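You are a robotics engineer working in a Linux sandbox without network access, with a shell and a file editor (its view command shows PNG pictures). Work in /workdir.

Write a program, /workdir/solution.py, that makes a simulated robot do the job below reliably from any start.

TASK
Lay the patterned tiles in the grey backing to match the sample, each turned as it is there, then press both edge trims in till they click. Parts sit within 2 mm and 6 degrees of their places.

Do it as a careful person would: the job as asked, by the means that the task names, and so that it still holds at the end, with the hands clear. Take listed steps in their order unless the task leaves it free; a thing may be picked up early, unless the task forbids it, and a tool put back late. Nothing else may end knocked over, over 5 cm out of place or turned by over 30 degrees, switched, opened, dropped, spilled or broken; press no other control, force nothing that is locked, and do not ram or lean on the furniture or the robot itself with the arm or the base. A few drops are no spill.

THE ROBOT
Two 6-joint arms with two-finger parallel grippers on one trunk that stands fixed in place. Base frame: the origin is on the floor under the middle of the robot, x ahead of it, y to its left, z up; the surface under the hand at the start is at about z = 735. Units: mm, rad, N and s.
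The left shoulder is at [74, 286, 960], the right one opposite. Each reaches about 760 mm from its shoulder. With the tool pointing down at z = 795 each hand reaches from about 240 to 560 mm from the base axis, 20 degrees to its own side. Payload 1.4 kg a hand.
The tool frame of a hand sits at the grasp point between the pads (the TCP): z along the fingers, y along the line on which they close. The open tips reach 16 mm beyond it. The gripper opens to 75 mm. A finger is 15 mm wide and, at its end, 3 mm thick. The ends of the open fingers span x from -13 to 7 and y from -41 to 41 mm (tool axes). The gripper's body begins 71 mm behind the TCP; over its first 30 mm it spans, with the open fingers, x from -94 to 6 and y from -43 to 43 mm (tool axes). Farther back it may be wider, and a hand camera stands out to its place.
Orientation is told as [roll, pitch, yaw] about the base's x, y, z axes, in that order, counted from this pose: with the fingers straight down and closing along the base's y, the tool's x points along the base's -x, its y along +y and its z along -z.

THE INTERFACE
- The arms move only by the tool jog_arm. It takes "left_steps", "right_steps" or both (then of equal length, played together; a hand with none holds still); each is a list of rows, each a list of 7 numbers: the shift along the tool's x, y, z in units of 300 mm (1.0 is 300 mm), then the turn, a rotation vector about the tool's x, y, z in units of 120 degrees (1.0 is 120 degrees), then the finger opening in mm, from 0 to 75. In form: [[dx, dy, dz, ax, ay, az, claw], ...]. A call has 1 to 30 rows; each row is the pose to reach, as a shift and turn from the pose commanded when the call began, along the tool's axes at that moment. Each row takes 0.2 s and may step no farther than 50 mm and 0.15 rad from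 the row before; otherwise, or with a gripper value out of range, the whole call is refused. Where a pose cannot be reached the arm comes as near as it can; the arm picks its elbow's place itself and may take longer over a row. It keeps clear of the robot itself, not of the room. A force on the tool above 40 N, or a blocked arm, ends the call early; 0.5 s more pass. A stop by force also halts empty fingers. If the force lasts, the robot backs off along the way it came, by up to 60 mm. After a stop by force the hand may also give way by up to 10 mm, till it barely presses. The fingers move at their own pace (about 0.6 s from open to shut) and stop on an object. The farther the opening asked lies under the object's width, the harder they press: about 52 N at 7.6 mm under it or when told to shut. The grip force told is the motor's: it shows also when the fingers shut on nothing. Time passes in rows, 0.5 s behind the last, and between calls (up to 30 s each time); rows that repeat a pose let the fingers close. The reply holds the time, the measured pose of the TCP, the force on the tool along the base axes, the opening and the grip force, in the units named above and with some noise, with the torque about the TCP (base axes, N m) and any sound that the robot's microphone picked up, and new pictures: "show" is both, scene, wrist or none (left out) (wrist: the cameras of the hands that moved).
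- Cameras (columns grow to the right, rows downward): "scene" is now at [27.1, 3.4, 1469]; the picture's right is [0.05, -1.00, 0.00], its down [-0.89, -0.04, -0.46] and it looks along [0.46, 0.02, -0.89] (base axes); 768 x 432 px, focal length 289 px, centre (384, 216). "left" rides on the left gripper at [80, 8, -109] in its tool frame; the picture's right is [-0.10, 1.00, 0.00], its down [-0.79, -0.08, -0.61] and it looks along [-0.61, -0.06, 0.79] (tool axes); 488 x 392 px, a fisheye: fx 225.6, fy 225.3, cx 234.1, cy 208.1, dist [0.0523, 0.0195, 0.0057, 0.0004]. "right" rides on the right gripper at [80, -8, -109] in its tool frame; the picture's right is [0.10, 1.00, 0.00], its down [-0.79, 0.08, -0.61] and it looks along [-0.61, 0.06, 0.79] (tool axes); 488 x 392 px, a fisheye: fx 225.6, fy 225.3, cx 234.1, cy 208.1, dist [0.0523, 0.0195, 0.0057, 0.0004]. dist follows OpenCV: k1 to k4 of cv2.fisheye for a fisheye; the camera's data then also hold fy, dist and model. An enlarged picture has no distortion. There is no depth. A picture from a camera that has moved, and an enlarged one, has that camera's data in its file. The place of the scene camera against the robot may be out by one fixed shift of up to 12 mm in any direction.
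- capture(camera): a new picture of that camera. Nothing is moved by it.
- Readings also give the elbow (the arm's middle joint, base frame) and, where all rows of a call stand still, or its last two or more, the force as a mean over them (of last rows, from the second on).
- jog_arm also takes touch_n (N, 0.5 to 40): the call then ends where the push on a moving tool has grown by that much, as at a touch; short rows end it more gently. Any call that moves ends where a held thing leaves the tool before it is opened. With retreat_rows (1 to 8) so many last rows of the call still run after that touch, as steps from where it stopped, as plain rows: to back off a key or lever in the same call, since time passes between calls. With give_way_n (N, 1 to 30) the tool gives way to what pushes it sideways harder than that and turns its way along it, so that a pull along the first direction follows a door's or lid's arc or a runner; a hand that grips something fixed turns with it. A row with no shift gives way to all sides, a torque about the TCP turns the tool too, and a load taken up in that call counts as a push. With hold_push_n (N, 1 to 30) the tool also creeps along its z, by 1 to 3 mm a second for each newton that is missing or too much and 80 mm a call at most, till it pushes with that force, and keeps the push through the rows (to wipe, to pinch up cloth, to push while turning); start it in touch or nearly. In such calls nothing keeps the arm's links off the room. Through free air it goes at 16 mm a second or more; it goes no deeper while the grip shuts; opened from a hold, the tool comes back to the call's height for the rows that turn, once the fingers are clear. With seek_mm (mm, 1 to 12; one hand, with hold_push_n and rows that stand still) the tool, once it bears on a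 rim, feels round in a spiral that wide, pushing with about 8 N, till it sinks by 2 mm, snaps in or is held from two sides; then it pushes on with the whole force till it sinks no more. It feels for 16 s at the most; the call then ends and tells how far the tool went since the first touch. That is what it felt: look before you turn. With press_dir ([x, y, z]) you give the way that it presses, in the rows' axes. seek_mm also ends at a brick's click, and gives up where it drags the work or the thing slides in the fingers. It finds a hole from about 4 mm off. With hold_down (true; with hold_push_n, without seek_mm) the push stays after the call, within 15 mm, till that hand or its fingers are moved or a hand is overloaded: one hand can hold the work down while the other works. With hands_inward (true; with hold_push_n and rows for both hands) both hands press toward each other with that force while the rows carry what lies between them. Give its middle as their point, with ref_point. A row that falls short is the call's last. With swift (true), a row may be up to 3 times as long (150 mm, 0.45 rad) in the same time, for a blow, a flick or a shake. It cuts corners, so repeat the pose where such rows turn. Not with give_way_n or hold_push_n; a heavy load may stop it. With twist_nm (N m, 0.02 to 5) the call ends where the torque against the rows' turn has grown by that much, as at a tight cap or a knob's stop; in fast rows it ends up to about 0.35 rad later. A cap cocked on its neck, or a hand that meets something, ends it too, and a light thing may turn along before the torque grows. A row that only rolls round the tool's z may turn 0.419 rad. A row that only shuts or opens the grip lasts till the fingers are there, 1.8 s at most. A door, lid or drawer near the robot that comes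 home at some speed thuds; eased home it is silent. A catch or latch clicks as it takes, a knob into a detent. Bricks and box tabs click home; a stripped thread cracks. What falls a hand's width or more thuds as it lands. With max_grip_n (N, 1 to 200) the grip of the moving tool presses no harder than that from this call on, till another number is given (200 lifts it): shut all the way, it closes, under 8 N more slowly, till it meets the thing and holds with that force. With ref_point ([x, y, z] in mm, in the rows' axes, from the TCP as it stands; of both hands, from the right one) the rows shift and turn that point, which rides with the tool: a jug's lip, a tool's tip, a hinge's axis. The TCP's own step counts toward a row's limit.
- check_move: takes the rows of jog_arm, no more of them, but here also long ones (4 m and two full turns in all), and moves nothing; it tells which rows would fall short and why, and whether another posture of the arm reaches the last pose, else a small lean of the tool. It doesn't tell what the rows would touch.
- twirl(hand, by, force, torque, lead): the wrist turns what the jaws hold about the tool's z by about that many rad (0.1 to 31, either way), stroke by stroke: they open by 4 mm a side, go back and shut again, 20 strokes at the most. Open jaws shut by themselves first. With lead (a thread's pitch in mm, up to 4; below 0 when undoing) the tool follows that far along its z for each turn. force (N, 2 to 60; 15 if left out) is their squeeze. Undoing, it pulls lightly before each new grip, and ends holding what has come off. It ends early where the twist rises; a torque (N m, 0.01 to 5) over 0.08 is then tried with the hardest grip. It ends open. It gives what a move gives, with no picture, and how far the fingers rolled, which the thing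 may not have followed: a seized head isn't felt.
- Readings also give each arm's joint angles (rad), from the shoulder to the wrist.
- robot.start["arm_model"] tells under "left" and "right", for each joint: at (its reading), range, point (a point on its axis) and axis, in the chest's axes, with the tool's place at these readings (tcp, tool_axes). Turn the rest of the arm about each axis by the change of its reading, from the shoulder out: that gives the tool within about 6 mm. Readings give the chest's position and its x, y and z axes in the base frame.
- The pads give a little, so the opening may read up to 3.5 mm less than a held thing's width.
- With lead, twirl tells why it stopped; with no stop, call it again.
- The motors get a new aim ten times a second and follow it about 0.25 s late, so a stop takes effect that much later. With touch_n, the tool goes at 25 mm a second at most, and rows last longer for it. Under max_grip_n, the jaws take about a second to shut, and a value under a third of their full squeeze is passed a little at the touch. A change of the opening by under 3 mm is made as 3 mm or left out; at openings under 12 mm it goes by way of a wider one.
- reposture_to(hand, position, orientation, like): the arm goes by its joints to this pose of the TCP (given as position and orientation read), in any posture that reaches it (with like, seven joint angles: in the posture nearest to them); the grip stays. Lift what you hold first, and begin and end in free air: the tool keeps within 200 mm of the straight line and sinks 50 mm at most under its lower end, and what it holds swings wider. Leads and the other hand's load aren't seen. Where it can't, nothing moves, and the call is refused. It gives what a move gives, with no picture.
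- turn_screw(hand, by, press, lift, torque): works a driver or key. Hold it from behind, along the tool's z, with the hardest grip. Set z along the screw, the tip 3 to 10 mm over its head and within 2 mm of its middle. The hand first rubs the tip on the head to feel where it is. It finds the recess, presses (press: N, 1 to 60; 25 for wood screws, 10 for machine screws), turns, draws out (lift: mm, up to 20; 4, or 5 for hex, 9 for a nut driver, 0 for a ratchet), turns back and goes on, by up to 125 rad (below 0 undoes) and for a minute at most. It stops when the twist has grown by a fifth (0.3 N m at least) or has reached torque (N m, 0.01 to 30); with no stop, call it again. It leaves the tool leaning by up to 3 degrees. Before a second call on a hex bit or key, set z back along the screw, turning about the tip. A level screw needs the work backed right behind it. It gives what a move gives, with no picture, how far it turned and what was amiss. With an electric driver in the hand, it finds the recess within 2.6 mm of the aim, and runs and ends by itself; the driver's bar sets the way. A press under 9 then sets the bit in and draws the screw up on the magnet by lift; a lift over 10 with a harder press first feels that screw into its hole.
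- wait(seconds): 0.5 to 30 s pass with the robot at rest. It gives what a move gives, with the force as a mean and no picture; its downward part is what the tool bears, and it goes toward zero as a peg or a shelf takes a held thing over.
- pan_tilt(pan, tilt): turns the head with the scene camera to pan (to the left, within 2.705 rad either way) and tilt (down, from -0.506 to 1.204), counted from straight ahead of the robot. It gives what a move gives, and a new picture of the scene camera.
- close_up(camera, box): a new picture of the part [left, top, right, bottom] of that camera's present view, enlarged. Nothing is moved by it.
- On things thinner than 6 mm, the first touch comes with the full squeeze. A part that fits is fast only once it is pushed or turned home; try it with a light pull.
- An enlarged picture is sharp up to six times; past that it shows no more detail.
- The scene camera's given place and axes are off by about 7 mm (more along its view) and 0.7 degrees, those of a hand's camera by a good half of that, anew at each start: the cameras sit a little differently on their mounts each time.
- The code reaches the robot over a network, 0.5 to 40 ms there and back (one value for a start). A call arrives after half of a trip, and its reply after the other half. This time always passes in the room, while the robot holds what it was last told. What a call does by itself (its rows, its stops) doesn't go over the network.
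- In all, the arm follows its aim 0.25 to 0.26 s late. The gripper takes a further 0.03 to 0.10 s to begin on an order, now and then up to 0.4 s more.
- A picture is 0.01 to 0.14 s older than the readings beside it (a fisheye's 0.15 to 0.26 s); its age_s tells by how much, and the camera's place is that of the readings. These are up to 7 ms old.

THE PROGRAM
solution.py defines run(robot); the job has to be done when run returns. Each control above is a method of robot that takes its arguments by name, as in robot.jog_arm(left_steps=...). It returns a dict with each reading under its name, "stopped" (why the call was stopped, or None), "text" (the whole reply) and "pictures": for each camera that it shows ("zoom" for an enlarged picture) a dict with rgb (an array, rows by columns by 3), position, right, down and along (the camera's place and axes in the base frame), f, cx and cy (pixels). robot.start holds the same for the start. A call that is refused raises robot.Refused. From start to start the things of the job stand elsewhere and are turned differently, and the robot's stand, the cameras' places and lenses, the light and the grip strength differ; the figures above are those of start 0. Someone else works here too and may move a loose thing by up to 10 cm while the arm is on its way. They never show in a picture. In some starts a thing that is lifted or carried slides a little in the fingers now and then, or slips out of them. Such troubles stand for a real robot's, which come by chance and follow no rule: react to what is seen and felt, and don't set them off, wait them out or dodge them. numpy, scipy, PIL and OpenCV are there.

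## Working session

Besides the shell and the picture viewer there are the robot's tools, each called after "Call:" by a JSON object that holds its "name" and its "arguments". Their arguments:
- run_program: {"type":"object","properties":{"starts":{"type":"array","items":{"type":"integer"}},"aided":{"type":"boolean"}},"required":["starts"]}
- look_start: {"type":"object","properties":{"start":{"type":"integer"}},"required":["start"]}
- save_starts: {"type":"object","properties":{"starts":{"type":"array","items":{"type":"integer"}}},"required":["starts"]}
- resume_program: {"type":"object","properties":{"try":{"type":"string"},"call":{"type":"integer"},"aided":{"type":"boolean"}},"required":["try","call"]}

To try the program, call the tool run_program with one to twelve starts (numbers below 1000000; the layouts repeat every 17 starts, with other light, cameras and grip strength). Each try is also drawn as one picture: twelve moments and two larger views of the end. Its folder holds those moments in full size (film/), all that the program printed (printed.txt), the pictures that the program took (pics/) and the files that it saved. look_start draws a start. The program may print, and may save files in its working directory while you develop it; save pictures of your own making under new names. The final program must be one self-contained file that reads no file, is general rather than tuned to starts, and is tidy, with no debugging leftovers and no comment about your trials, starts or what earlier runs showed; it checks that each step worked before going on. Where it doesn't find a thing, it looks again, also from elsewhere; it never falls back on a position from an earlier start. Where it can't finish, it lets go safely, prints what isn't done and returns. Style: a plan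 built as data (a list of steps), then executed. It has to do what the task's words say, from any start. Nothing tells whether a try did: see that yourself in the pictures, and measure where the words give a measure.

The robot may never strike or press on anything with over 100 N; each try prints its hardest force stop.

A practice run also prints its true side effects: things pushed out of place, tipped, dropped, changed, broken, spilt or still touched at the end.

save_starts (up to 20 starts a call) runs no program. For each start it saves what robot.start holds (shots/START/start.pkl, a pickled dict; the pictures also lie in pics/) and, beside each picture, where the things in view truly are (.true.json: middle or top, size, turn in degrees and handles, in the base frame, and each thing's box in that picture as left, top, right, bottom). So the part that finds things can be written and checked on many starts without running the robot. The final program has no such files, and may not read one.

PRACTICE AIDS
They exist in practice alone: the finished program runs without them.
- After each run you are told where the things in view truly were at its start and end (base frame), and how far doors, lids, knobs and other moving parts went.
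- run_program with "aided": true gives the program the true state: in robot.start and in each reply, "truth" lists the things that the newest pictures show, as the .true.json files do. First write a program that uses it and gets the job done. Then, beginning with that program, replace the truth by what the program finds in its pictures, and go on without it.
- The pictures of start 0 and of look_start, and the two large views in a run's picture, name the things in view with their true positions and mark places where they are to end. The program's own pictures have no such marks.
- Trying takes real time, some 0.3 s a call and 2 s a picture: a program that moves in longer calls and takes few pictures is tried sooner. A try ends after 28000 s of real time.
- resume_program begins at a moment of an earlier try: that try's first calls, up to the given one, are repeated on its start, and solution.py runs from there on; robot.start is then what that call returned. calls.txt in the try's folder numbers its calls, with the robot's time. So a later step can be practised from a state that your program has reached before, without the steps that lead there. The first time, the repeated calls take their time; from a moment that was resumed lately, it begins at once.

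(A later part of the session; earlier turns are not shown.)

```bash
cd /workdir; cat src/e_arm.py src/f_find.py
```

```text
# ---------------------------------------------------------------- arms

OPEN = 75.0
ROW_UNITS = np.repeat([300.0, 120 * DEG], 3)
TIPS_BOX = [130, 110, 340, 280]
JOINT_DOUBT, BASE_DOUBT = 0.05, (15.0, 15.0, 8.0, 0.003, 0.003, 0.05)
TRAIL = np.array([2.7, 6.0, 1.5, 2.5, 3.5, 4.5]) / 1000
READING_RATIO = 120.0
SIGHTING_DOUBT = np.repeat([1.2, 0.004], 3)
STAND_FRONT, STAND_TOP = 169.0, 890.0
HAND_CORNERS = np.r_[box((-7, 7), (-23, 23), (TIP,)), box((-80, 7), (-63, 63), (-64,)), box((60, 88), (-25, 25), (-152,))]


class Trouble(Exception):
    """Something did not go as it should; the step may be tried again."""


class Arm:
    """One arm with its camera.  Its poses are true ones in the kit frame, as far as they are learnt."""

    def __init__(self, robot, side):
        self.robot, self.side, self.chain = robot, side, Chain(robot.start, side)
        self.base, self.first_base, self.drift = np.eye(4), np.eye(4), np.zeros(6)
        self.offsets, self.sightings = np.zeros(6), []
        self.note(robot.start)
        self.aim, self.strain, self.opening, self.clicks = self.angles, np.zeros(6), OPEN, 0
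        self.lens = Picture(robot.start["pictures"][side])
        self.mount = inv(self.chain.forward(self.angles)[0]) @ self.lens.told

    def note(self, reply):
        """Take in the readings; the tool's position refines the rounded joint angles."""
        angles = np.array(reply[self.side + "_joint angles"])[MOVING_JOINTS]
        frame, jacobian = self.chain.forward(angles)
        push = jacobian[:3]
        miss = np.array(reply[self.side + "_position"]) - frame[:3, 3]
        self.angles = angles + push.T @ np.linalg.solve(push @ push.T + READING_RATIO ** 2 * np.eye(3), miss)
        self.gap = reply[self.side + "_finger_gap"]
        self.force = np.array(reply[self.side + "_contact_force"])

    def posed(self, angles):
        return self.base @ self.chain.forward(angles + self.offsets)[0]

    def solve(self, frame):
        """The joint readings at which the tool truly has this pose."""
        return self.chain.inverse(inv(self.base) @ frame) - self.offsets

    def room(self, frame):
        return self.chain.room(self.solve(frame))

    def intrusion(self, frame):
        """How far the hand would reach into the space that the robot keeps free before its stand."""
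        corners = carry(self.chain.forward(self.solve(frame))[0], HAND_CORNERS)
        return (STAND_FRONT - corners[corners[:, 2] < STAND_TOP, 0]).max(initial=0.0)

    @property
    def tool(self):
        return self.posed(self.angles)

    @property
    def eye(self):
        return self.tool @ self.mount

    def look(self, zoom=None):
        """A new picture from the hand's camera, with the hand masked out."""
        reply = self.robot.close_up(camera=self.side, box=zoom) if zoom else self.robot.capture(camera=self.side)
        picture = Picture(next(iter(reply["pictures"].values())))
        picture.whole, picture.free = picture.free, picture.masked(inv(self.mount), hand_bodies(self.gap))
        return picture

    def look_at(self, point, radius):
        """An enlarged picture of what is within `radius` of a point."""
        point = carry(inv(self.eye), point)
        size = np.array(self.lens.free.shape[::-1])
        half = np.clip(self.lens.focal[0] * radius / norm(point), 40, 150)
        centre = np.clip(self.lens.project(point), half + 1, size - half - 1)
        return self.look(np.round(np.r_[centre - half, centre + half]).astype(int).tolist())

    def find_fingers(self):
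        """Learn where the camera sits on the hand from the outline of the open fingers."""
        picture, edges = self.look(TIPS_BOX), finger_edges(self.gap)
        facing = self.mount[:3, :3].T
        start = picture.best_shift(inv(self.mount), edges, lattice((10, 1), (10, 1), (17.5, 2.5)) @ facing, picture.whole)
        fit = picture.fit(start, edges, (3, 2, 1, 0.6), belief(8, 0.02), picture.whole)
        if fit.support > 0.78:
            self.mount = inv(fit.frame)
        return fit.support > 0.78

    def learn(self, fit, kit):
        """Improve the joints' offsets and the base's pose with one more sighting of the backing at `kit`."""
        seen = inv(self.mount @ fit.frame)
        lever = np.eye(6)
        lever[:3, 3:] = np.cross(np.eye(3), seen[:3, 3])
        lever, seen = np.kron(np.eye(2), kit[:3, :3]) @ lever, kit @ seen
        if not self.sightings:
            guess = seen @ inv(self.tool) @ self.base
            self.base = flat(0, 0, 0, heading(guess))
            self.base[:3, 3] = seen[:3, 3] - self.tool[:3, 3]
            self.first_base = self.base
        spread = lever @ np.linalg.inv(fit.information + belief(50, 0.2)) @ lever.T + np.diag(SIGHTING_DOUBT ** 2)
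        self.sightings.append((self.angles, seen, np.linalg.inv(spread)))
        prior = np.diag(np.r_[np.full(6, JOINT_DOUBT), BASE_DOUBT] ** -2.0)
        for _ in range(3):
            normal, pull = prior.copy(), -prior @ np.r_[self.offsets, self.drift]
            back = np.kron(np.eye(2), self.base[:3, :3].T)
            for angles, seen, weight in self.sightings:
                frame, jacobian = self.chain.forward(angles + self.offsets)
                rigid = np.eye(6)
                rigid[:3, 3:] = np.cross(frame[:3, 3], np.eye(3))
                jacobian = back.T @ np.c_[jacobian, rigid]
                frame = self.base @ frame
                miss = np.r_[seen[:3, 3] - frame[:3, 3], rotvec(seen[:3, :3] @ frame[:3, :3].T)]
                weight = weight / (1 + miss @ weight @ miss / 25) if len(self.sightings) > 2 else weight
                normal += jacobian.T @ weight @ jacobian
                pull += jacobian.T @ weight @ miss
            step = np.linalg.solve(normal, pull)
            self.offsets, self.drift = self.offsets + step[:6], self.drift + step[6:]
            self.base = self.first_base @ twist(self.drift)

    def send(self, aims, opening=None, **options):
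        """Aim the motors at these joint angles in turn."""
        self.opening = self.opening if opening is None else float(opening)
        frames = [self.chain.forward(self.aim)[0]]
        for angles in aims:
            last, frame = frames[-1], self.chain.forward(angles)[0]
            step = untwist(inv(last) @ frame)
            count = int(max(norm(step[:3]) / 45, norm(step[3:]) / 0.14)) + 1
            frames += [between(last, frame, (k + 1) / count) for k in range(count)]
        for first in range(0, len(frames) - 1, 30):
            steps = [untwist(inv(frames[first]) @ frame) / ROW_UNITS for frame in frames[first + 1:first + 31]]
            rows = [np.round(step, 7).tolist() + [self.opening] for step in steps]
            reply = self.robot.jog_arm(**{self.side + "_steps": rows}, **options)
            self.note(reply)
            self.clicks += any(line.startswith("heard") and ("snap" in line or "click" in line)
                               for line in reply["text"].splitlines())
            if reply["stopped"] or "out of reach" in reply["text"]:
                self.aim, self.strain = self.angles, np.zeros(6)
                raise Trouble(f"the {self.side} arm stopped: {reply['stopped'] or 'out of reach'}")
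        self.aim = aims[-1]

    def within_reach(self, frame):
        """The pose, drawn in level toward the shoulder as far as it has to be, if that helps."""
        inward = (carry(self.base, self.chain.points[0]) - frame[:3, 3]) * (1, 1, 0)
        for distance in range(0, 200, 4):
            nearer = pose(inward * distance / norm(inward)) @ frame
            if self.room(nearer) > 0.03:
                return nearer
        return frame

    def route(self, first, goal, pace):
        """Joint angles from the first ones to the goal's, with the tool on a straight line where it can be."""
        a, b = self.posed(first), self.posed(goal)
        count = max(norm(b[:3, 3] - a[:3, 3]) / pace, np.abs(goal - first).max() / min(0.13, pace / 150))
        count = int(1.3 * count) + 1
        stations = []
        for share in np.arange(1, count) / count:
            share = share * share * (3 - 2 * share)
            angles = first + share * (goal - first)
            frame = pose(a[:3, 3] + share * (b[:3, 3] - a[:3, 3]), self.posed(angles)[:3, :3])
            frame = frame if self.room(frame) > 0 else self.within_reach(frame)
            stations.append(self.solve(frame) if self.room(frame) > 0 else angles)
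        return stations + [goal]

    def edge(self, *frames, pace=4.0, rest=1, opening=None):
        """Shift the aim by what the tool lacks of these poses, and by as much as friction makes each joint trail."""
        goals = [self.solve(frame) for frame in frames]
        if min(map(self.chain.room, goals)) < -0.03:
            raise Trouble(f"the {self.side} arm does not reach that far")
        lead, last, aims = np.clip(self.aim - self.angles, -TRAIL, TRAIL), self.angles, []
        self.strain += self.aim - self.angles - lead
        self.aim = self.angles + lead
        for goal in goals:
            for angles in self.route(last, goal, pace):
                lead, last = np.clip(lead + 3 * (angles - last), -TRAIL, TRAIL), angles
                aims.append(angles + lead)
        self.send(aims + aims[-1:] * rest, opening)

    def move(self, *frames, pace=24.0, opening=None):
        """Go through free air, where nothing but friction and weight keeps the tool from its aim."""
        self.edge(*frames, pace=pace, rest=2, opening=opening)
        self.aim, self.strain = self.angles + np.clip(self.aim - self.angles, -TRAIL, TRAIL), np.zeros(6)

    @property
    def lead(self):
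        """How far the aim has run ahead of a tool that is held back."""
        return (self.posed(self.aim + self.strain) - self.tool)[:3, 3]

    def settle(self, frame, slack):
        """Work against the joints' friction till the readings put the tool at this pose."""
        for attempt in range(6):
            miss = untwist(inv(self.tool) @ frame)
            if max(np.abs(miss[:3]).max(), 60 * norm(miss[3:])) < slack * (1 + attempt / 5):
                return
            self.edge(between(self.tool, frame, 0.85 if attempt else 1), pace=5)
            if norm(self.lead) > 14:
                raise Trouble(f"something holds the {self.side} hand back")

    def bear(self, frame, pace=6.0, rest=1, **options):
        """Aim at a pose that may lie beyond what the tool touches; the soft joints then press."""
        self.aim, self.strain = self.aim + self.strain, np.zeros(6)
        aims = self.route(self.aim, self.solve(frame), pace)
        self.send(aims + aims[-1:] * rest, **options)

    def relax(self):
        self.bear(self.tool, pace=10)

    def grip(self, opening, squeeze=200):
        """Work the fingers while the aim stays as it is."""
        self.send([self.aim] * 3, opening, max_grip_n=squeeze)


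# ---------------------------------------------------------------- finding things

TILE_ROUGH = {kind: tile_edges(kind, 7) for kind in KINDS}
TILE_FINE = {kind: tile_edges(kind, 2.5) for kind in KINDS}
TILE_PLAIN = {kind: edges._replace(mix=np.full_like(edges.mix, ANY_MIX)) for kind, edges in TILE_FINE.items()}
TILE_PATTERN = {kind: chosen(edges, np.abs(edges.points).max(axis=1) < TILE_HALF - 2) for kind, edges in TILE_FINE.items()}
TRIM_ROUGH, TRIM_FINE = trim_edges(10), trim_edges(3)
TRIM_END = chosen(TRIM_FINE, TRIM_FINE.points[:, 1] > TRIM_HALF[1] - 1)
LOOSE_TILE = belief(12, 0.1)
STANDING_TRIM = belief((8, 8, 0.5), (0.002, 0.002, 0.05))
HELD_TRIM = belief((0.5, 5, 0.3), 0.002)
FACE = lattice((21, 3), (21, 3), (0, 1))
RIM = lattice((75, 150), (150, 5), (0, 1))
TINTS = np.array([MIXES[kind] for kind in KINDS])


def coloured(kind, quarter):
    """Which points of a tile's face are coloured (1), white (-1) or on the border (0)."""
    patch = (pattern(kind) @ turn(Z * quarter * QUARTER)[:2, :2].T).astype(np.float32)
    depth = np.array([cv2.pointPolygonTest(patch, tuple(point[:2]), True) for point in FACE])
    return np.sign(depth) * (np.abs(depth) > 2)


FACES = {(kind, quarter): coloured(kind, quarter) for kind in KINDS for quarter in range(4)}


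def read_face(picture, frame, free=None):
    """The kind and the quarter turn of the pattern at this pose, and how well they fit, from 0 to 1."""
    seen = picture.in_view(frame, FACE, free)
    rgb = picture.read(picture.rgb, picture.project(carry(frame, FACE)))[:, 0]
    tint = rgb / (rgb.mean(axis=1, keepdims=True) + 1)
    best = (None, 0, 0.0)
    for (kind, quarter), face in FACES.items():
        colour, white = tint[seen & (face > 0)], tint[seen & (face < 0)]
        if min(len(colour), len(white)) > 12:
            contrast = colour.mean(axis=0) - white.mean(axis=0)
            score = contrast @ contrast / (contrast @ contrast + 2 * (colour.var(axis=0) + white.var(axis=0)).sum() + 1e-3)
            if KINDS[np.argmax(TINTS @ contrast)] == kind and score > best[2]:
                best = (kind, quarter, score)
    return best


def fit_backing(picture, frame, contents, free=None):
    """The fit of the backing with the parts that lie in it, whose patterns help."""
    fit = Fit(frame, 0.0, 0, None)
    bodies = [carry(part.frame, body) for part in contents for body in part.bodies]
    patterns = [placed(part.frame, TILE_PATTERN[part.kind]) for part in contents if part.kind in KINDS]
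    for reaches in ((9, 6, 4), (3, 2, 1.2)):
        edges = backing_edges(inv(fit.frame)[:3, 3], 4)
        edges = chosen(edges, picture.in_view(fit.frame, edges.points, picture.masked(fit.frame, bodies, 2)))
        fit = picture.fit(frame, joined([edges] + patterns), reaches, belief(20, 0.07), free, fit.frame)
    return fit


def search_backing(picture, eye, x_range, y_range, yaws, contents=(), free=None):
    """The backing in the camera's frame, wherever it lies near the xy plane of the frame that `eye` is in."""
    best, edges = None, rough_backing_edges()
    for lean in ((0, 0, 0), (4, 0, 0), (-4, 0, 0), (0, 4, 0), (0, -4, 0)):
        plane = inv(pose(eye[:3, 3], turn(np.array(lean) * DEG) @ eye[:3, :3]))
        view = TopView(picture, plane, x_range, y_range, 2.5, free)
        for _, place in view.search(edges, yaws, 0.05, 30, least_seen=0.5, most=3):
            fit = fit_backing(picture, plane @ place, contents, free)
            if best is None or fit.count * fit.support > best.count * best.support:
                best = fit
        if best and best.support > 0.85:
            break
    return best if best and best.support > 0.7 and best.count > 250 else None


def search_sample(picture, easel):
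    """The top of the sample's tiles in the camera's frame, wherever it is near the xy plane of `easel`."""
    rough, fine = sample_edges(12), sample_edges(5)
    for depth in (0, -20, 20, -40, 40, -65, 65, -90, 90):
        plane = easel @ pose(Z * depth)
        view = TopView(picture, plane, (-170, 170), (-280, 280), 2.0)
        for _, place in view.search(rough, np.arange(-12, 13, 3) * DEG, 0.05, 30, least_seen=0.9, most=3):
            fit = picture.fit(plane @ place, fine, (6, 4, 3, 3, 2, 2), belief(30, 0.2))
            if fit.count > 0.9 * len(fine.mix):
                return fit.frame
    return None


def refit_tile(picture, kind, frame, spread):
    """The best fit of a tile within `spread` of a pose; several depths are tried, as its side can pass for its top."""
    shifts, ray = lattice((spread, 1), (spread, 1), (0, 1)), frame[:3, 3] / norm(frame[:3, 3])
    best, most = frame, 0
    for depth in (0, 7, -7, 15, -15):
        start = picture.best_shift(pose(ray * depth) @ frame, TILE_ROUGH[kind], shifts)
        fit = picture.fit(start, TILE_FINE[kind], (4, 2.5, 1.5), LOOSE_TILE)
        if fit.count * (1 - abs(depth) / 150) > most:
            best, most = fit.frame, fit.count * (1 - abs(depth) / 150)
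            if fit.support > 0.92:
                break
    return picture.fit(best, TILE_PLAIN[kind], (1.5, 0.8, 0.8), LOOSE_TILE)


def fit_held_tile(picture, kind, frame, closing):
    """The fit of a tile between the pads, where it can only slide and pivot; `closing` is its axis across them."""
    across = np.eye(3)[closing]
    edges = joined([TILE_PLAIN[kind], upright_edges(across, inv(frame)[:3, 3])])

    def fit(pivot, shifts, prior):
        start = picture.best_shift(frame @ pose(rotation=turn(across * pivot)), TILE_ROUGH[kind], shifts)
        start = picture.fit(frame, TILE_FINE[kind], (2.5, 1.5), prior, start=start).frame
        return picture.fit(frame, edges, (1.2, 0.8, 0.8), prior, start=start)

    best = fit(0, lattice((0, 1), (0, 1), (4, 0.5)), belief(0.3 - 0.15 * across + 5 * Z, 0.004 + 0.05 * across))
    if best.support < 0.9:
        slides, prior = lattice(*((8 * (1 - share), 1) for share in across)), belief(5 - 4.7 * across, 0.02 + 0.3 * across)
        slid = max((fit(pivot * DEG, slides, prior) for pivot in (0, -7, 7, -15, 15)), key=lambda other: other.count)
        best = slid if slid.support > best.support + 0.07 else best
    return best


def shows(picture, kind, frame, clearness):
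    """Whether the tile at this pose has this pattern, turned this way."""
    seen_kind, quarter, score = read_face(picture, frame)
    return (seen_kind, quarter) == (kind, 0) and score > clearness


def search_tiles(picture, plane, x_range, y_range, free=None):
    """The tiles that lie near the xy plane of `plane`, as (kind, pose in the camera's frame)."""
    view, found = TopView(picture, plane, x_range, y_range, 2.0, free), []
    for kind in KINDS:
        for _, place in view.search(TILE_ROUGH[kind], np.arange(0, 360, 6) * DEG, 0.25, 20, least_seen=0.6, most=20):
            fit = picture.fit(plane @ place, TILE_FINE[kind], (5, 3, 2, 1), LOOSE_TILE, free)
            if fit.support > 0.75 and fit.count > 0.45 * len(TILE_FINE[kind].mix) and shows(picture, kind, fit.frame, 0.55):
                found.append((fit.support, kind, fit.frame))
    kept = []
    for _, kind, frame in sorted(found, key=lambda item: -item[0]):
        if all(norm(np.cross(frame[:3, 3], other[:3, 3])) > 25 * norm(frame[:3, 3]) for _, other in kept):
            kept.append((kind, frame))
    return kept


def fit_trim(picture, frame, spread, prior, free=None):
    """A trim's fit, looked for within `spread` across and along it."""
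    shifts = lattice((spread[0], 1), (spread[1], 1), (0, 1))
    return picture.fit(picture.best_shift(frame, TRIM_FINE, shifts, free), TRIM_FINE, (3, 2, 1.2), prior, free)


def shows_trim(picture, fit):
    """Whether a fit is that of a trim whose end at +y is in view."""
    return fit.support > 0.4 and picture.fit(fit.frame, TRIM_END, (2,), HELD_TRIM).count > 8


def stands_out(picture, frame, free=None):
    """Whether a trim at this pose looks more like metal than the board on both sides, along most of its length."""
    middle = lattice((0, 1), (130, 5), (0, 1))

    def metal(offset):
        shade = picture.read(picture.rgb, picture.project(carry(frame, middle + offset)))[:, 0]
        return (shade @ MIXES["blue"]) / (shade.mean(axis=1) + 1)

    beside = [np.min([metal((side * x, 0, -TRIM_HEIGHT)) for x in (10, 16, 24)], axis=0) for side in (-1, 1)]
    seen = picture.in_view(frame, middle, free)
    return np.sum(seen & (metal(0) > np.maximum(*beside) + 0.05)) > 0.7 * seen.sum()


def same_line(a, b):
    """Whether two poses are those of one trim."""
    offsets = carry(inv(a) @ b, [Y * -60, Y * 60])
    return np.abs(offsets[:, 0]).max() < 18 and abs(offsets[:, 1].mean()) < 250


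def search_trims(picture, plane, x_range, y_range, free=None):
    """The trims that stand with their tops near the xy plane of `plane`, as poses in the camera's frame."""
    view, found = TopView(picture, plane, x_range, y_range, 2.0, free), []
    for _, place in view.search(TRIM_ROUGH, np.arange(0, 180, 1.5) * DEG, 0.75, 20, least_seen=0.6, most=30):
        if not any(same_line(other, plane @ place) for other in found):
            fit = fit_trim(picture, plane @ place, (2, 24), STANDING_TRIM, free)
            if fit.support > 0.55 and stands_out(picture, fit.frame, free):
                found.append(fit.frame)
    return found


def fit_fallen_trim(picture, kit, marks, guess, spread):
    """The pose in the backing's frame of a trim that stands on it within `spread` of the guess, or None.

    The trim's top is the band in which the marks, seen from above, look as grey as the backing's rim.
    """
    marks, rim = (points[picture.in_view(kit, points)] for points in (marks, RIM))
    if min(len(marks), len(rim)) < 20:
        return None
    shade, white = (picture.read(picture.rgb, picture.project(carry(kit, points)))[:, 0] for points in (marks, rim))
    shade /= np.median(white, axis=0) + 1
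    level = shade.mean(axis=1)
    grey = (level > 0.8) & np.all(shade @ TINTS.T < np.outer(level, (0.25, 0.12, 0.08)), axis=1)
    eye = inv(kit)[:3, 3]
    x, y, _ = carry(inv(guess), eye + (marks - eye) * ((guess[2, 3] - eye[2]) / (marks[:, 2:] - eye[2]))).T
    bands = lattice((spread, 1), (12 * DEG, 0.5 * DEG))
    inside = (np.abs(x + np.outer(bands[:, 1], y) - bands[:, :1]) < 4.5) & (np.abs(y) < 115)
    scores = inside @ np.where(grey, 1, -2)
    best = scores.argmax()
    if scores[best] < max(15, 0.5 * inside[best].sum()):
        return None
    return guess @ flat(bands[best, 0], 0, 0, bands[best, 1])
```

```bash
cd /workdir; cat src/g_scene.py
```

```text
# ---------------------------------------------------------------- what is known of the scene

SLOTS = (-SLOT_X, SLOT_X)
TRIM_RESTING = 15.5
BACKING_BODY = box((-BACKING_HALF[0], BACKING_HALF[0]), (-BACKING_HALF[1], BACKING_HALF[1]), (BOARD_Z, RIB_TOP))
SAMPLE_PIECES = [box((-95, 125), (y, y + 80), (-30, 8)) for y in range(-160, 160, 80)]


@dataclass(eq=False)
class Part:
    """A tile of some colour or a trim, with the pose of its top."""
    kind: str
    frame: np.ndarray

    @property
    def half(self):
        return TRIM_HALF if self.kind == "trim" else (TILE_HALF, TILE_HALF)

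    @property
    def bodies(self):
        return TRIM_PIECES if self.kind == "trim" else [TILE_BODY]


class Scene:
    """The parts and their places.  Poses are in the frame that the backing had when it was first seen."""

    def __init__(self):
        self.kit, self.sample, self.wanted = np.eye(4), None, []
        self.loose, self.laid, self.doubtful, self.slotted = [], set(), set(), set()
        self.spots = [flat(-130, y, BOARD_Z + TILE_THICK) for y in range(-140, 141, 70)]

    def seat(self, cell):
        """Where a cell's tile belongs, in the backing's frame."""
        return spun(flat(*CELLS[cell], TILE_THICK), self.wanted[cell][1])

    def fitted(self):
        """The parts that lie in the backing, in its frame."""
        return ([Part(self.wanted[cell][0], self.seat(cell)) for cell in self.laid]
                + [Part("trim", flat(SLOTS[slot], 0, TRIM_RESTING)) for slot in self.slotted])

    def missing(self):
        """How many parts of each kind are still needed but not found."""
        needed = [kind for cell, (kind, _) in enumerate(self.wanted) if cell not in self.laid]
        needed += ["trim"] * (len(SLOTS) - len(self.slotted))
        return Counter(needed) - Counter(part.kind for part in self.loose)

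    def on_backing(self, frame, margin=0):
        return np.all(np.abs(carry(inv(self.kit), frame[:3, 3])[:2]) < np.add(BACKING_HALF, margin))

    def standing(self, frame):
        """The pose of a trim that stands upright at this place: on the tiles, on the backing's rim or on the board."""
        on_tiles = abs(carry(inv(self.kit), frame[:3, 3])[0]) < PITCH + 2
        floor = TILE_THICK * on_tiles if self.on_backing(frame) else BOARD_Z
        return flat(*frame[:2, 3], floor + TRIM_HEIGHT, heading(frame))

    def marks(self):
        """Points in the backing's frame that do not look grey: on the patterns, in empty slots and beside them."""
        points = [carry(self.seat(cell), FACE[FACES[self.wanted[cell][0], 0] > 0]) for cell in self.laid]
        for slot in set(range(len(SLOTS))) - self.slotted:
            lines = SLOTS[slot] + np.sign(SLOTS[slot]) * np.r_[-1.5, 1.5, 21:37:3]
            points += [lattice((0, 1), (132, 3), (0, 1)) + X * x for x in lines]
        return np.concatenate(points)

    def near_seat(self, cell, frame):
        """Whether a tile at this pose in the backing's frame is within a push of a cell's seat."""
        offset = inv(self.seat(cell)) @ frame
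        return norm(offset[:2, 3]) < 12 and abs(heading(offset)) < 15 * DEG

    def note(self, part):
        """Take in a sighted part, in place of what was known to be there."""
        def same(other, frame):
            if "trim" in (other.kind, part.kind):
                return other.kind == part.kind and same_line(frame, part.frame)
            return norm((frame - part.frame)[:2, 3]) < 25

        for other in self.fitted():
            turned = wrap(heading(self.kit @ other.frame) - heading(part.frame), np.pi if part.kind == "trim" else 2 * np.pi)
            if same(other, self.kit @ other.frame) and other.kind == part.kind and abs(turned) < 12 * DEG:
                return
        self.loose = [other for other in self.loose if not same(other, other.frame)]
        for cell, (kind, _) in enumerate(self.wanted):
            if kind == part.kind and cell not in self.laid and self.near_seat(cell, inv(self.kit) @ part.frame):
                return self.fill(cell)
        self.loose.append(part)

    def fill(self, cell):
        """Count a cell as filled, by a tile that has yet to be looked at closely."""
        self.laid.add(cell)
        self.doubtful.add(cell)

    def sunk(self, points, but=None):
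        """How deep the deepest of the points lies under the top of a known thing."""
        tops = [(part.frame, part.half) for part in self.loose if part is not but]
        tops += [(self.kit @ part.frame, part.half) for part in self.fitted()] + [(self.kit, BACKING_HALF)]
        depth = -np.inf
        for frame, half in tops:
            local = carry(inv(frame), points)
            over = np.all(np.abs(local[:, :2]) < np.add(half, 1), axis=1)
            depth = max(depth, -local[over, 2].min(initial=np.inf))
        return depth

    def free_spots(self):
        """Places on the board where a tile can be set down for a new grip."""
        room = lattice((42, 7), (42, 7), (0, 1)) - Z * TILE_THICK
        return [spot for spot in self.spots if self.sunk(carry(spot, room)) < 0]

    def near_sample(self, points):
        if self.sample is None:
            return False
        local = carry(inv(self.sample), points)
        return np.any((np.abs(local[:, 0] - 15) < 115) & (np.abs(local[:, 1]) < 170) & (local[:, 2] < 14))


# ---------------------------------------------------------------- choosing grips

SIDES = {"left": 1, "right": -1}
LEANS = np.array([0, -10, -20, -30, -40, 10, 20]) * DEG
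ROLLS = np.array(sorted(range(-24, 31, 2), key=abs)) * DEG
TILE_DEPTH, TRIM_DEPTH = 4.0, 8.5
TILE_OPENING, TRIM_OPENING = 63.0, 27.0
TRIM_TIP, TRIM_ROLL, TRIM_LEANS = 4 * DEG, 12 * DEG, (1, -1)
# How far over and under the place of a touch the aim has to go; the soft joints press only from far under it.
TOUCHING, PRESSING = (20,), (20, -105)
FINGER_ENDS = box((-3.9, 7), (0, 2.7), (TIP,))
SHUT_TIPS = np.concatenate([box((-3.9 - 0.9 * up, 7), (-2.7 - up / 5, 2.7 + up / 5), (TIP - up,)) for up in range(5)])
HAND_POINTS = np.r_[box((-94, 6), (-43, 43), (-71, -130)), box((70, 105), (-25, 25), (-95, -135))]

# The arm that takes a part, and the tool's pose in the part's frame.
Grip = namedtuple("Grip", "side frame")
# A tile goes to its cell, or to a spot on the board where no one grip serves for the whole way.
TileMove = namedtuple("TileMove", "tile grip cell spot")
# The grip on a trim counts from `place`: its pose with y running toward the camera.
TrimMove = namedtuple("TrimMove", "trim place grip")
NO_WAY = -9999


def hand(x, y, z, yaw=0.0, pitch=0.0):
    """The tool's pose with the fingers' lowest point at this place; a pitch below 0 lowers the camera."""
    lowest = pose((5.4 * np.sign(pitch) - 1.5, 0, -TIP))
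    return pose((x, y, z), turn(Z * yaw) @ DOWN @ turn(Y * pitch)) @ lowest


def finger_ends(tool, opening):
    return carry(tool, np.concatenate([(FINGER_ENDS + Y * opening / 2) * (1, side, 1) for side in (1, -1)]))


def square_grips(depth):
    return [Grip(side, hand(0, 0, -depth, quarter * QUARTER, pitch))
            for side in SIDES for quarter in range(4) for pitch in LEANS]


def pusher(yaw, lean):
    """The tool's pose for a push along x with the shut fingertips, which then reach to x = 0 and down to z = 0."""
    rotation = turn(Z * yaw) @ DOWN @ turn(lean)
    tips = SHUT_TIPS @ rotation.T
    tips = tips[tips[:, 2] < tips[:, 2].min() + 3]
    return pose(-np.array([tips[:, 0].max(), tips[:, 1].mean(), tips[:, 2].min()]), rotation)


TILE_GRIPS, TOUCH_GRIPS = square_grips(TILE_DEPTH), square_grips(0)
PUSH_GRIPS = [Grip(side, pusher(yaw, lean)) for side in SIDES for yaw in (-QUARTER, QUARTER)
              for lean in np.r_[np.outer(LEANS, Y), np.outer(LEANS[1:5], X), np.outer(LEANS[1:5], -X)]]


def squared(in_hand):
    """A part's pose in the tool's frame once the pads have centred it and turned it square to them."""
    axis = in_hand[:3, np.argmax(np.abs(in_hand[1, :3]))]
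    sine = np.cross(axis * np.sign(axis[1]), Y)
    return pose(in_hand[:3, 3] * (1, 0, 1), turn(sine / np.sinc(np.arcsin(norm(sine)) / np.pi)) @ in_hand[:3, :3])


def away(frame):
    """1 if the frame's x points away from the robot, else -1."""
    return 1 if frame[0, 0] > 0 else -1


def mouth(slot, trim):
    """The middle of a slot's mouth in the backing's frame, facing the same way as a trim at this pose."""
    return spun(flat(SLOTS[slot], 0, 0), 1 - away(trim))


def entering(groove, lean, x, y, z, share=1.0):
    """A trim's pose with one lower corner of its tongue at this place in the slot, tipped toward that corner.

    `lean` is 1 or -1 and picks the corner.  x counts from the middle of the slot, away from the corner's side;
    y runs toward the end that the camera sees.
    """
    tipped = turn(-X * TRIM_TIP * share) @ turn(-Y * TRIM_ROLL * share * lean)
    return groove @ pose((x * lean, y, z), tipped) @ pose((TONGUE_HALF * lean, -TRIM_HALF[1], TRIM_HEIGHT))


class Planner:
    """Chooses the arm and the grip for each move, by what the arms reach with the least lean."""

    def __init__(self, arms, scene):
        self.arms, self.scene, self.tried = arms, scene, Counter()

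    def effort(self, side, tool, lifts=(30,)):
        """What it costs an arm to get to this pose, and to the same one raised by each of the lifts."""
        arm, room = self.arms[side], np.inf
        for lift in (0, *lifts):
            room = min(room, arm.room(raised(tool, lift)))
            if room < 0.05:
                return np.inf
        intrusion = arm.intrusion(raised(tool, min(0, *lifts)))
        if intrusion > 8 or self.scene.near_sample(carry(tool, HAND_POINTS)):
            return np.inf
        return 1.3 * (np.pi - tilt(tool)) ** 2 + 2 * max(0.0, 0.15 - room) + intrusion / 4

    def crowding(self, part, tool, opening):
        depth = self.scene.sunk(finger_ends(tool, opening), but=part)
        return max(0.0, depth + 1) / 2

    def cheapest(self, topic, costs):
        """The index of the least cost; what was tried before in this step costs more."""
        costs = [cost + 0.5 * self.tried[topic, index] for index, cost in enumerate(costs)]
        if not np.isfinite(min(costs, default=np.inf)):
            raise Trouble(f"no arm can reach to {topic}")
        index = int(np.argmin(costs))
        self.tried[topic, index] += 1
        return index

    def touch(self, topic, frame, grips, lifts, prefer):
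        """The best of these grips for getting the fingertips to a frame."""
        costs = [self.effort(side, frame @ grip, lifts) + 0.1 * (side != prefer) for side, grip in grips]
        return grips[self.cheapest(topic, costs)]

    def tile_move(self, cell):
        """The next move toward filling this cell; a tile that has strayed onto the backing is cleared first."""
        scene, grips = self.scene, TILE_GRIPS
        tiles = [part for part in scene.loose if part.kind != "trim"]
        cells = [other for other in range(len(CELLS)) if other not in scene.laid]
        if scene.wanted[cell][0] not in [tile.kind for tile in tiles]:
            raise Trouble(f"no {scene.wanted[cell][0]} tile is to be found")
        places = [tile.frame for tile in tiles] + [scene.kit @ scene.seat(other) for other in cells]
        first_cell, first_spot = len(tiles), len(places)
        places += [spun(spot, quarter) for spot in scene.free_spots() for quarter in range(4)]
        efforts = np.array([[self.effort(side, place @ grip) for side, grip in grips] for place in places])
        for row, tile in zip(efforts, tiles):
            row += [self.crowding(tile, tile.frame @ grip, TILE_OPENING) for _, grip in grips]
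        moves = (efforts[:, None] + efforts).min(axis=2) + 1
        moves[:, :first_cell] = moves[first_cell:first_spot] = np.inf
        ways, before = dijkstra(moves, indices=range(first_cell), return_predecessors=True)
        unlike = np.array([[tile.kind != scene.wanted[other][0] for other in cells] for tile in tiles])
        costs = np.minimum(ways[:, first_cell:first_spot], 50) + 200 * unlike - 100 * np.equal(cells, cell)
        pairs = [pair for pair in zip(*linear_sum_assignment(costs)) if not unlike[pair]]
        source, column = max(pairs, key=lambda pair: (scene.on_backing(places[pair[0]]), cells[pair[1]] == cell))
        stop = first_cell + column
        while before[source, stop] not in (source, NO_WAY):
            stop = before[source, stop]
        grip = grips[self.cheapest("carry a tile", efforts[source] + efforts[stop])]
        return TileMove(tiles[source], grip, cells[column], places[stop] if stop >= first_spot else None)

    def entry_costs(self, side, groove, grip):
        """The cost of tipping a held trim into its slot, for each way that it can lean."""
        return [self.effort(side, entering(groove, lean, 0, TRIM_HALF[1], 0) @ grip) for lean in TRIM_LEANS]

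    def trim_lean(self, side, groove, grip):
        return TRIM_LEANS[self.cheapest("tip the trim into its slot", self.entry_costs(side, groove, grip))]

    def trim_move(self, slot):
        """The trim for a slot and the grip on it: off its middle, so that the camera sees its near end."""
        scene, moves, costs = self.scene, [], []
        trims = sorted((part for part in scene.loose if part.kind == "trim"),
                       key=lambda trim: (not scene.on_backing(trim.frame), trim.frame[0, 3]))
        if not trims:
            raise Trouble("no trim is to be found")
        for trim, side, flip, offset, pitch in itertools.product(trims, SIDES, (0, 2), (45, 65), LEANS[:4]):
            place, square = spun(trim.frame, flip), hand(0, offset, -TRIM_DEPTH, -QUARTER, pitch)
            groove = scene.kit @ mouth(slot, place)
            cost = self.effort(side, raised(groove, TRIM_RESTING) @ square, PRESSING)
            cost += min(self.entry_costs(side, groove, square)) + offset / 100 + 2 * trims.index(trim)
            for roll in ROLLS if np.isfinite(cost) else ():
                grip = pose(-Z * (TRIM_DEPTH + 5 * abs(roll)), turn(-Y * roll * away(place))) @ raised(square, TRIM_DEPTH)
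                effort = self.effort(side, place @ grip, (12,))
                if np.isfinite(effort):
                    moves.append(TrimMove(trim, place, Grip(side, grip)))
                    costs.append(cost + effort + 6 * abs(roll) + self.crowding(trim, place @ grip, TRIM_OPENING))
                    break
        return moves[self.cheapest("carry a trim", costs)]
```

```bash
cd /workdir; sed -n 1,300p src/h_job.py
```

```text
# ---------------------------------------------------------------- looking about

CLEAR = 32.0
PARKED = (230.0, 420.0, 985.0)
KIT_HEIGHT = 765.0
EASEL = pose((280, 0, 73), turn(-Y * 50 * DEG))

# Where the left hand goes to look: x, y, z of its fingertips, yaw and pitch in degrees.  The right one mirrors it.
FIRST_VIEWS = [(335, 80, 975), (420, 140, 975, 0, -20), (400, -20, 975, 0, -20), (300, 260, 975, -40)]
SAMPLE_VIEWS = [(10, 20, 190, 0, -50), (70, 20, 170, 0, -60), (40, 80, 170, -15, -50), (-40, 40, 220, 0, -45)]
SURVEY_VIEWS = [(-40, 60, 135), (-60, 50, 115, 40), (-40, 150, 95, -80), (0, 215, 135), (120, 90, 135, -75, -15)]
SEARCH_VIEWS = [(x, y, 135, yaw) for yaw in (-75, 0) for x in (-130, 10, 150) for y in (60, 290)]
CHECK_VIEWS = [(20, 20, 90), (0, 70, 80, -60), (-20, 40, 110, 30)]


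def view(side, x, y, z, yaw=0, pitch=0):
    return hand(x, y * SIDES[side], z, yaw * SIDES[side] * DEG, pitch * DEG)


# The arm that missed or lost a part, and the pose that the part last had.
Loss = namedtuple("Loss", "side frame")


@dataclass
class Load:
    """What an arm carries: the part as it lay, its pose in the tool's frame, and the move that it is on."""
    arm: Arm
    part: Part
    in_hand: np.ndarray
    move: tuple

    @property
    def held(self):
        return -3.5 < self.arm.gap - 2 * self.part.half[0] < 3


class Lookout:
    """Takes the arms about, one at a time, and keeps the scene up to date with their cameras."""

    def __init__(self, robot):
        self.arms = {side: Arm(robot, side) for side in SIDES}
        self.scene = Scene()
        self.planner = Planner(self.arms, self.scene)
        self.out, self.load, self.lost = list(SIDES), None, None

    def travel(self, arm, goal, height=CLEAR, opening=None, pace=24):
        """Rise, cross over all that is on the board, and come down at the goal."""
        rise, over = (raised(frame, max(0.0, height + TIP - frame[2, 3])) for frame in (arm.tool, goal))
        if rise[2, 3] > arm.tool[2, 3] + 3:
            arm.move(arm.within_reach(rise), pace=min(12, pace))
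        arm.move(*([arm.within_reach(over)] if over[2, 3] > goal[2, 3] + 3 else []), goal, pace=pace, opening=opening)

    def park(self, side):
        arm = self.arms[side]
        self.travel(arm, arm.base @ view(side, *PARKED), 60, OPEN)
        self.out.remove(side)

    def use(self, side):
        """This arm, with the other one out of its way."""
        for other in set(self.out) - {side}:
            self.park(other)
        self.out = [side]
        return self.arms[side]

    def visit(self, side, frame):
        """Take a hand to a viewpoint, or as near to it as it reaches; None where it cannot go."""
        frame = self.arms[side].within_reach(frame)
        if self.arms[side].room(frame) < 0 or self.scene.near_sample(carry(frame, HAND_POINTS)):
            return None
        arm = self.use(side)
        self.travel(arm, frame, 60, OPEN)
        return arm

    def unhidden(self, arm, picture):
        """The picture's mask without the load and the loose parts on the backing."""
        parts = [part for part in self.scene.loose if self.scene.on_backing(part.frame, 30)]
        parts += [Part(self.load.part.kind, arm.tool @ self.load.in_hand)] if self.load else []
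        free = picture.free
        for part in parts:
            free = picture.masked(inv(arm.eye) @ part.frame, part.bodies, 3, free)
        return free

    def glimpse_backing(self, arm, picture, guess):
        """The backing's fit, if it is about at the guess."""
        fit = fit_backing(picture, inv(arm.eye) @ guess, self.scene.fitted(), self.unhidden(arm, picture))
        return fit if fit.support > 0.72 and fit.count > 100 else None

    def see_backing(self, arm, guess):
        fit = self.glimpse_backing(arm, arm.look(), guess)
        if fit is None:
            raise Trouble("the backing is not where it was")
        return arm.eye @ fit.frame

    def track_backing(self, arm, picture):
        """Where this arm finds the backing, wherever it has got to; the sighting also teaches the arm."""
        scene = self.scene
        fit = self.glimpse_backing(arm, picture, scene.kit)
        if fit is None:
            fit = search_backing(picture, inv(scene.kit) @ arm.eye, (-210, 210), (-290, 290),
                                 np.arange(-30, 31, 3) * DEG, scene.fitted(), self.unhidden(arm, picture))
        if fit is None:
            return None
        seen = arm.eye @ fit.frame
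        shift = untwist(inv(scene.kit) @ seen)
        if len(arm.sightings) > 3 and (norm(shift[:2]) > 15 or abs(shift[5]) > 3 * DEG):
            scene.kit = flat(*seen[:2, 3], 0, heading(seen))
        else:
            arm.learn(fit, scene.kit)
        return arm.eye @ fit.frame

    def find_backing(self, arm):
        kit = self.track_backing(arm, arm.look())
        if kit is None:
            raise Trouble("the backing is not to be seen from here")
        return kit

    def scan(self, arm):
        """Note the loose parts that this hand's camera shows."""
        scene, picture = self.scene, arm.look()
        kit = self.track_backing(arm, picture)
        eye = arm.eye if kit is None else scene.kit @ inv(kit) @ arm.eye
        missing, plane = scene.missing(), inv(eye)
        ranges = [np.clip(eye[axis, 3] + np.array([-330, 330]), -half, half) for axis, half in enumerate((290, 490))]
        free = picture.masked(plane @ scene.sample, SAMPLE_PIECES)
        if set(missing) - {"trim"}:
            for kind, frame in search_tiles(picture, plane, *ranges, free):
                if tilt(eye @ frame) < 20 * DEG and -32 < (eye @ frame)[2, 3] < 30 and norm(frame[:3, 3]) < 420:
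                    scene.note(Part(kind, eye @ frame))
        if "trim" in missing:
            free = picture.masked(plane @ scene.kit, [BACKING_BODY], 0, free)
            for frame in search_trims(picture, plane @ pose(Z * (BOARD_Z + TRIM_HEIGHT)), *ranges, free):
                scene.note(Part("trim", eye @ frame))
            if kit is not None and self.lost and abs((eye - self.lost.frame)[0, 3]) < 50:
                if (frame := self.spot_fallen_trim(picture, plane @ scene.kit, self.lost.frame, 40)) is not None:
                    scene.note(Part("trim", frame))

    def spot_fallen_trim(self, picture, kit, guess, spread):
        """Where a trim stands on the backing, which is at `kit` in the camera's frame; None if not near the guess."""
        scene = self.scene
        if not scene.on_backing(guess, spread):
            return None
        frame = fit_fallen_trim(picture, kit, scene.marks(), inv(scene.kit) @ scene.standing(guess), spread)
        return scene.standing(scene.kit @ frame) if frame is not None and scene.on_backing(scene.kit @ frame) else None

    def search(self):
        """Look for the parts that are missing: first where one was lost, then all over the board."""
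        views = [(side, view(side, *place)) for side in SIDES for place in SEARCH_VIEWS]
        if self.lost:
            side, (x, y) = self.lost.side, self.lost.frame[:2, 3]
            views[:0] = [(side, view(side, x, y * SIDES[side], 120, yaw)) for yaw in (-75, 0, 40)]
        for side, frame in views:
            if not self.scene.missing():
                self.lost = None
                break
            if arm := self.visit(side, frame):
                self.scan(arm)

    def miss(self, arm, part, why):
        """Strike a part that is not where it was thought to be."""
        self.scene.loose = [other for other in self.scene.loose if other is not part]
        self.lost = Loss(arm.side, part.frame)
        raise Trouble(why)

    def see_tile(self, arm, kind, guess, spread):
        """A tile's pose from an enlarged picture; None if it is not within `spread` of the guess."""
        picture = arm.look_at(guess[:3, 3], 42 + spread)
        fit = refit_tile(picture, kind, inv(arm.eye) @ guess, spread)
        known = fit.support > 0.9 or fit.support > 0.7 and shows(picture, kind, fit.frame, 0.25)
        return arm.eye @ fit.frame if known else None

    def see_trim(self, arm, trim, guess, spread):
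        """Note where a standing trim is, and return its pose as this arm finds it; None if it is not near the guess."""
        scene, picture = self.scene, arm.look()
        kit = self.track_backing(arm, picture)
        board = np.eye(4) if kit is None else kit @ inv(scene.kit)
        plane = inv(arm.eye) @ board
        if scene.on_backing(guess):
            frame = self.spot_fallen_trim(picture, plane @ scene.kit, guess, spread[0])
        else:
            fit = fit_trim(picture, plane @ guess, spread, STANDING_TRIM)
            frame = scene.standing(inv(plane) @ fit.frame) if shows_trim(picture, fit) else None
        if frame is None:
            return None
        trim.frame = frame
        return board @ frame

    def locate(self, side):
        """Find the fingers and the backing with one hand's camera."""
        arm = self.arms[side]
        for height, place in itertools.product((0, -40, 40), FIRST_VIEWS):
            if self.visit(side, arm.base @ view(side, *place)) and arm.find_fingers():
                eye = raised(inv(arm.base) @ arm.eye, -KIT_HEIGHT - height)
                if fit := search_backing(arm.look(), eye, (150, 750), (-400, 500), np.arange(-90, 90, 3) * DEG):
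                    return arm.learn(fit, self.scene.kit)
        raise Trouble(f"the {side} camera does not find the backing")

    def read_sample(self, side):
        """Read each tile's colour and turn off the sample."""
        for place in SAMPLE_VIEWS:
            if arm := self.visit(side, self.scene.kit @ view(side, *place)):
                picture = arm.look()
                frame = search_sample(picture, inv(arm.eye) @ self.scene.kit @ EASEL)
                faces = [] if frame is None else [read_face(picture, frame @ flat(x, y, 0)) for x, y in CELLS]
                if faces and min(score for _, _, score in faces) > 0.75:
                    self.scene.sample, self.scene.wanted = arm.eye @ frame, [face[:2] for face in faces]
                    return
        raise Trouble("the sample cannot be read")

    def survey(self, side):
        """Look at the backing and the parts from several sides, which also shows how the arm is out of true."""
        for place in SURVEY_VIEWS:
            if arm := self.visit(side, self.scene.kit @ view(side, *place)):
                self.scan(arm)
        if len(self.arms[side].sightings) < 4:
            raise Trouble(f"the {side} camera has seen too little of the backing")

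    def find_parts(self):
        self.search()
        if missing := self.scene.missing():
            raise Trouble("not found: " + ", ".join(missing.elements()))


# ---------------------------------------------------------------- the work

TILE_CORNERS = lattice((TILE_HALF, 2 * TILE_HALF), (TILE_HALF, 2 * TILE_HALF), (0, 1))
FIRM_PUSH, HARDEST_PUSH = 27.0, 34.0

# A trim's way into its slot.  Given the tongue's near corner, `aim` tells where that corner goes next and how
# much of the lean is left; given that corner, the tongue under the grip and the far corner, `done` tells when to go on.
Stage = namedtuple("Stage", "aim done")
OVER_SLOT = np.array([-1.5, 132.0, 4.0])
ENTRY = [
    Stage(lambda near: (-3.4 if near[2] < 1.5 else -2.0, 132.5, max(near[2] - 3.5, -4.5), 1.0),
          lambda near, held, far: near[2] < -2.8),
    Stage(lambda near: (-3.2, 137.5, -4.5, 0.55), lambda near, held, far: near[1] > 133.8),
    Stage(lambda near: (-3.2, 137.0, -6.0, 0.25), lambda near, held, far: far[2] < 2.5),
    Stage(lambda near: (-3.2, 136.5, -8.5, 0.0), lambda near, held, far: held[2] < -3.5 and far[2] < -2.5),
]


def corner_misses(frame, goal):
    """How far the corners of a tile's top are from where they would be at the goal, along the goal's axes."""
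    return carry(inv(goal) @ frame, TILE_CORNERS) - TILE_CORNERS


def push_line(seat, lying):
    """Where the fingertips start and end their push on the highest side of a tile that rides on a rib."""
    lines = []
    for frame in (spun(seat, quarter) for quarter in range(4)):
        corners = sorted(carry(inv(frame) @ lying, TILE_CORNERS), key=lambda corner: corner[0])[:2]
        (x_a, _, z_a), (x_b, _, z_b) = sorted(corners, key=lambda corner: corner[1])
        y = np.clip(6 * (x_a - x_b), -14, 14)
        lines.append((z_a + z_b - (x_a + x_b) / 2, frame @ pose((min(x_a, x_b) - 4.5, y, 1)), frame @ pose((0.4 - TILE_HALF, y, 1))))
    return max(lines, key=lambda line: line[0])[1:]


class Job(Lookout):
    """The steps that handle the parts."""

    def close_on(self, arm, part, frame, move, opening, squeeze):
        """Shut the fingers on a part that this arm has seen at `frame`, and lift it."""
        arm.grip(opening, squeeze)
        load = Load(arm, part, squared(inv(arm.tool) @ frame), move)
        if not load.held:
            self.miss(arm, part, f"the fingers did not get hold of the {part.kind} part")
        self.scene.loose.remove(part)
        self.load = load
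        arm.move(arm.within_reach(raised(arm.tool, 35)), pace=7)

    def let_go(self, opening):
        arm, self.load = self.load.arm, None
        arm.grip(opening)

    def take_tile(self, move):
        tile, (side, grip) = move.tile, move.grip
        arm, frame = self.use(side), tile.frame
        if tilt(frame) < 6 * DEG:
            frame = flat(*frame[:3, 3], heading(frame))
        self.travel(arm, raised(frame @ grip, 28), opening=TILE_OPENING)
        for height, spread in ((28, 16), (10, 6), (0, 4), (0, 3), (0, 3), (0, 3)):
            if height < 28:
                arm.move(raised(frame @ grip, height), pace=7)
                arm.settle(raised(frame @ grip, height), 0.6 + height / 8)
            frame = self.see_tile(arm, tile.kind, frame, spread)
            if frame is None:
                self.miss(arm, tile, f"the {tile.kind} tile is not where it was")
            error = untwist(inv(frame @ grip) @ arm.tool)
            if norm(error[:2]) < 2 and abs(error[2]) < 0.8 and norm(error[3:]) < 1.5 * DEG:
                return self.close_on(arm, tile, frame, move, 40, 25)
        raise Trouble(f"the fingers do not get round the {tile.kind} tile")

    def see_held_tile(self):
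        """Measure how the tile lies between the fingers."""
        load, arm = self.load, self.load.arm
        guess = squared(load.in_hand)
        picture = arm.look_at(carry(arm.tool, guess[:3, 3]), 48)
        fit = fit_held_tile(picture, load.part.kind, inv(arm.mount) @ guess, np.argmax(np.abs(guess[1, :3])))
        if fit.support < 0.6:
```

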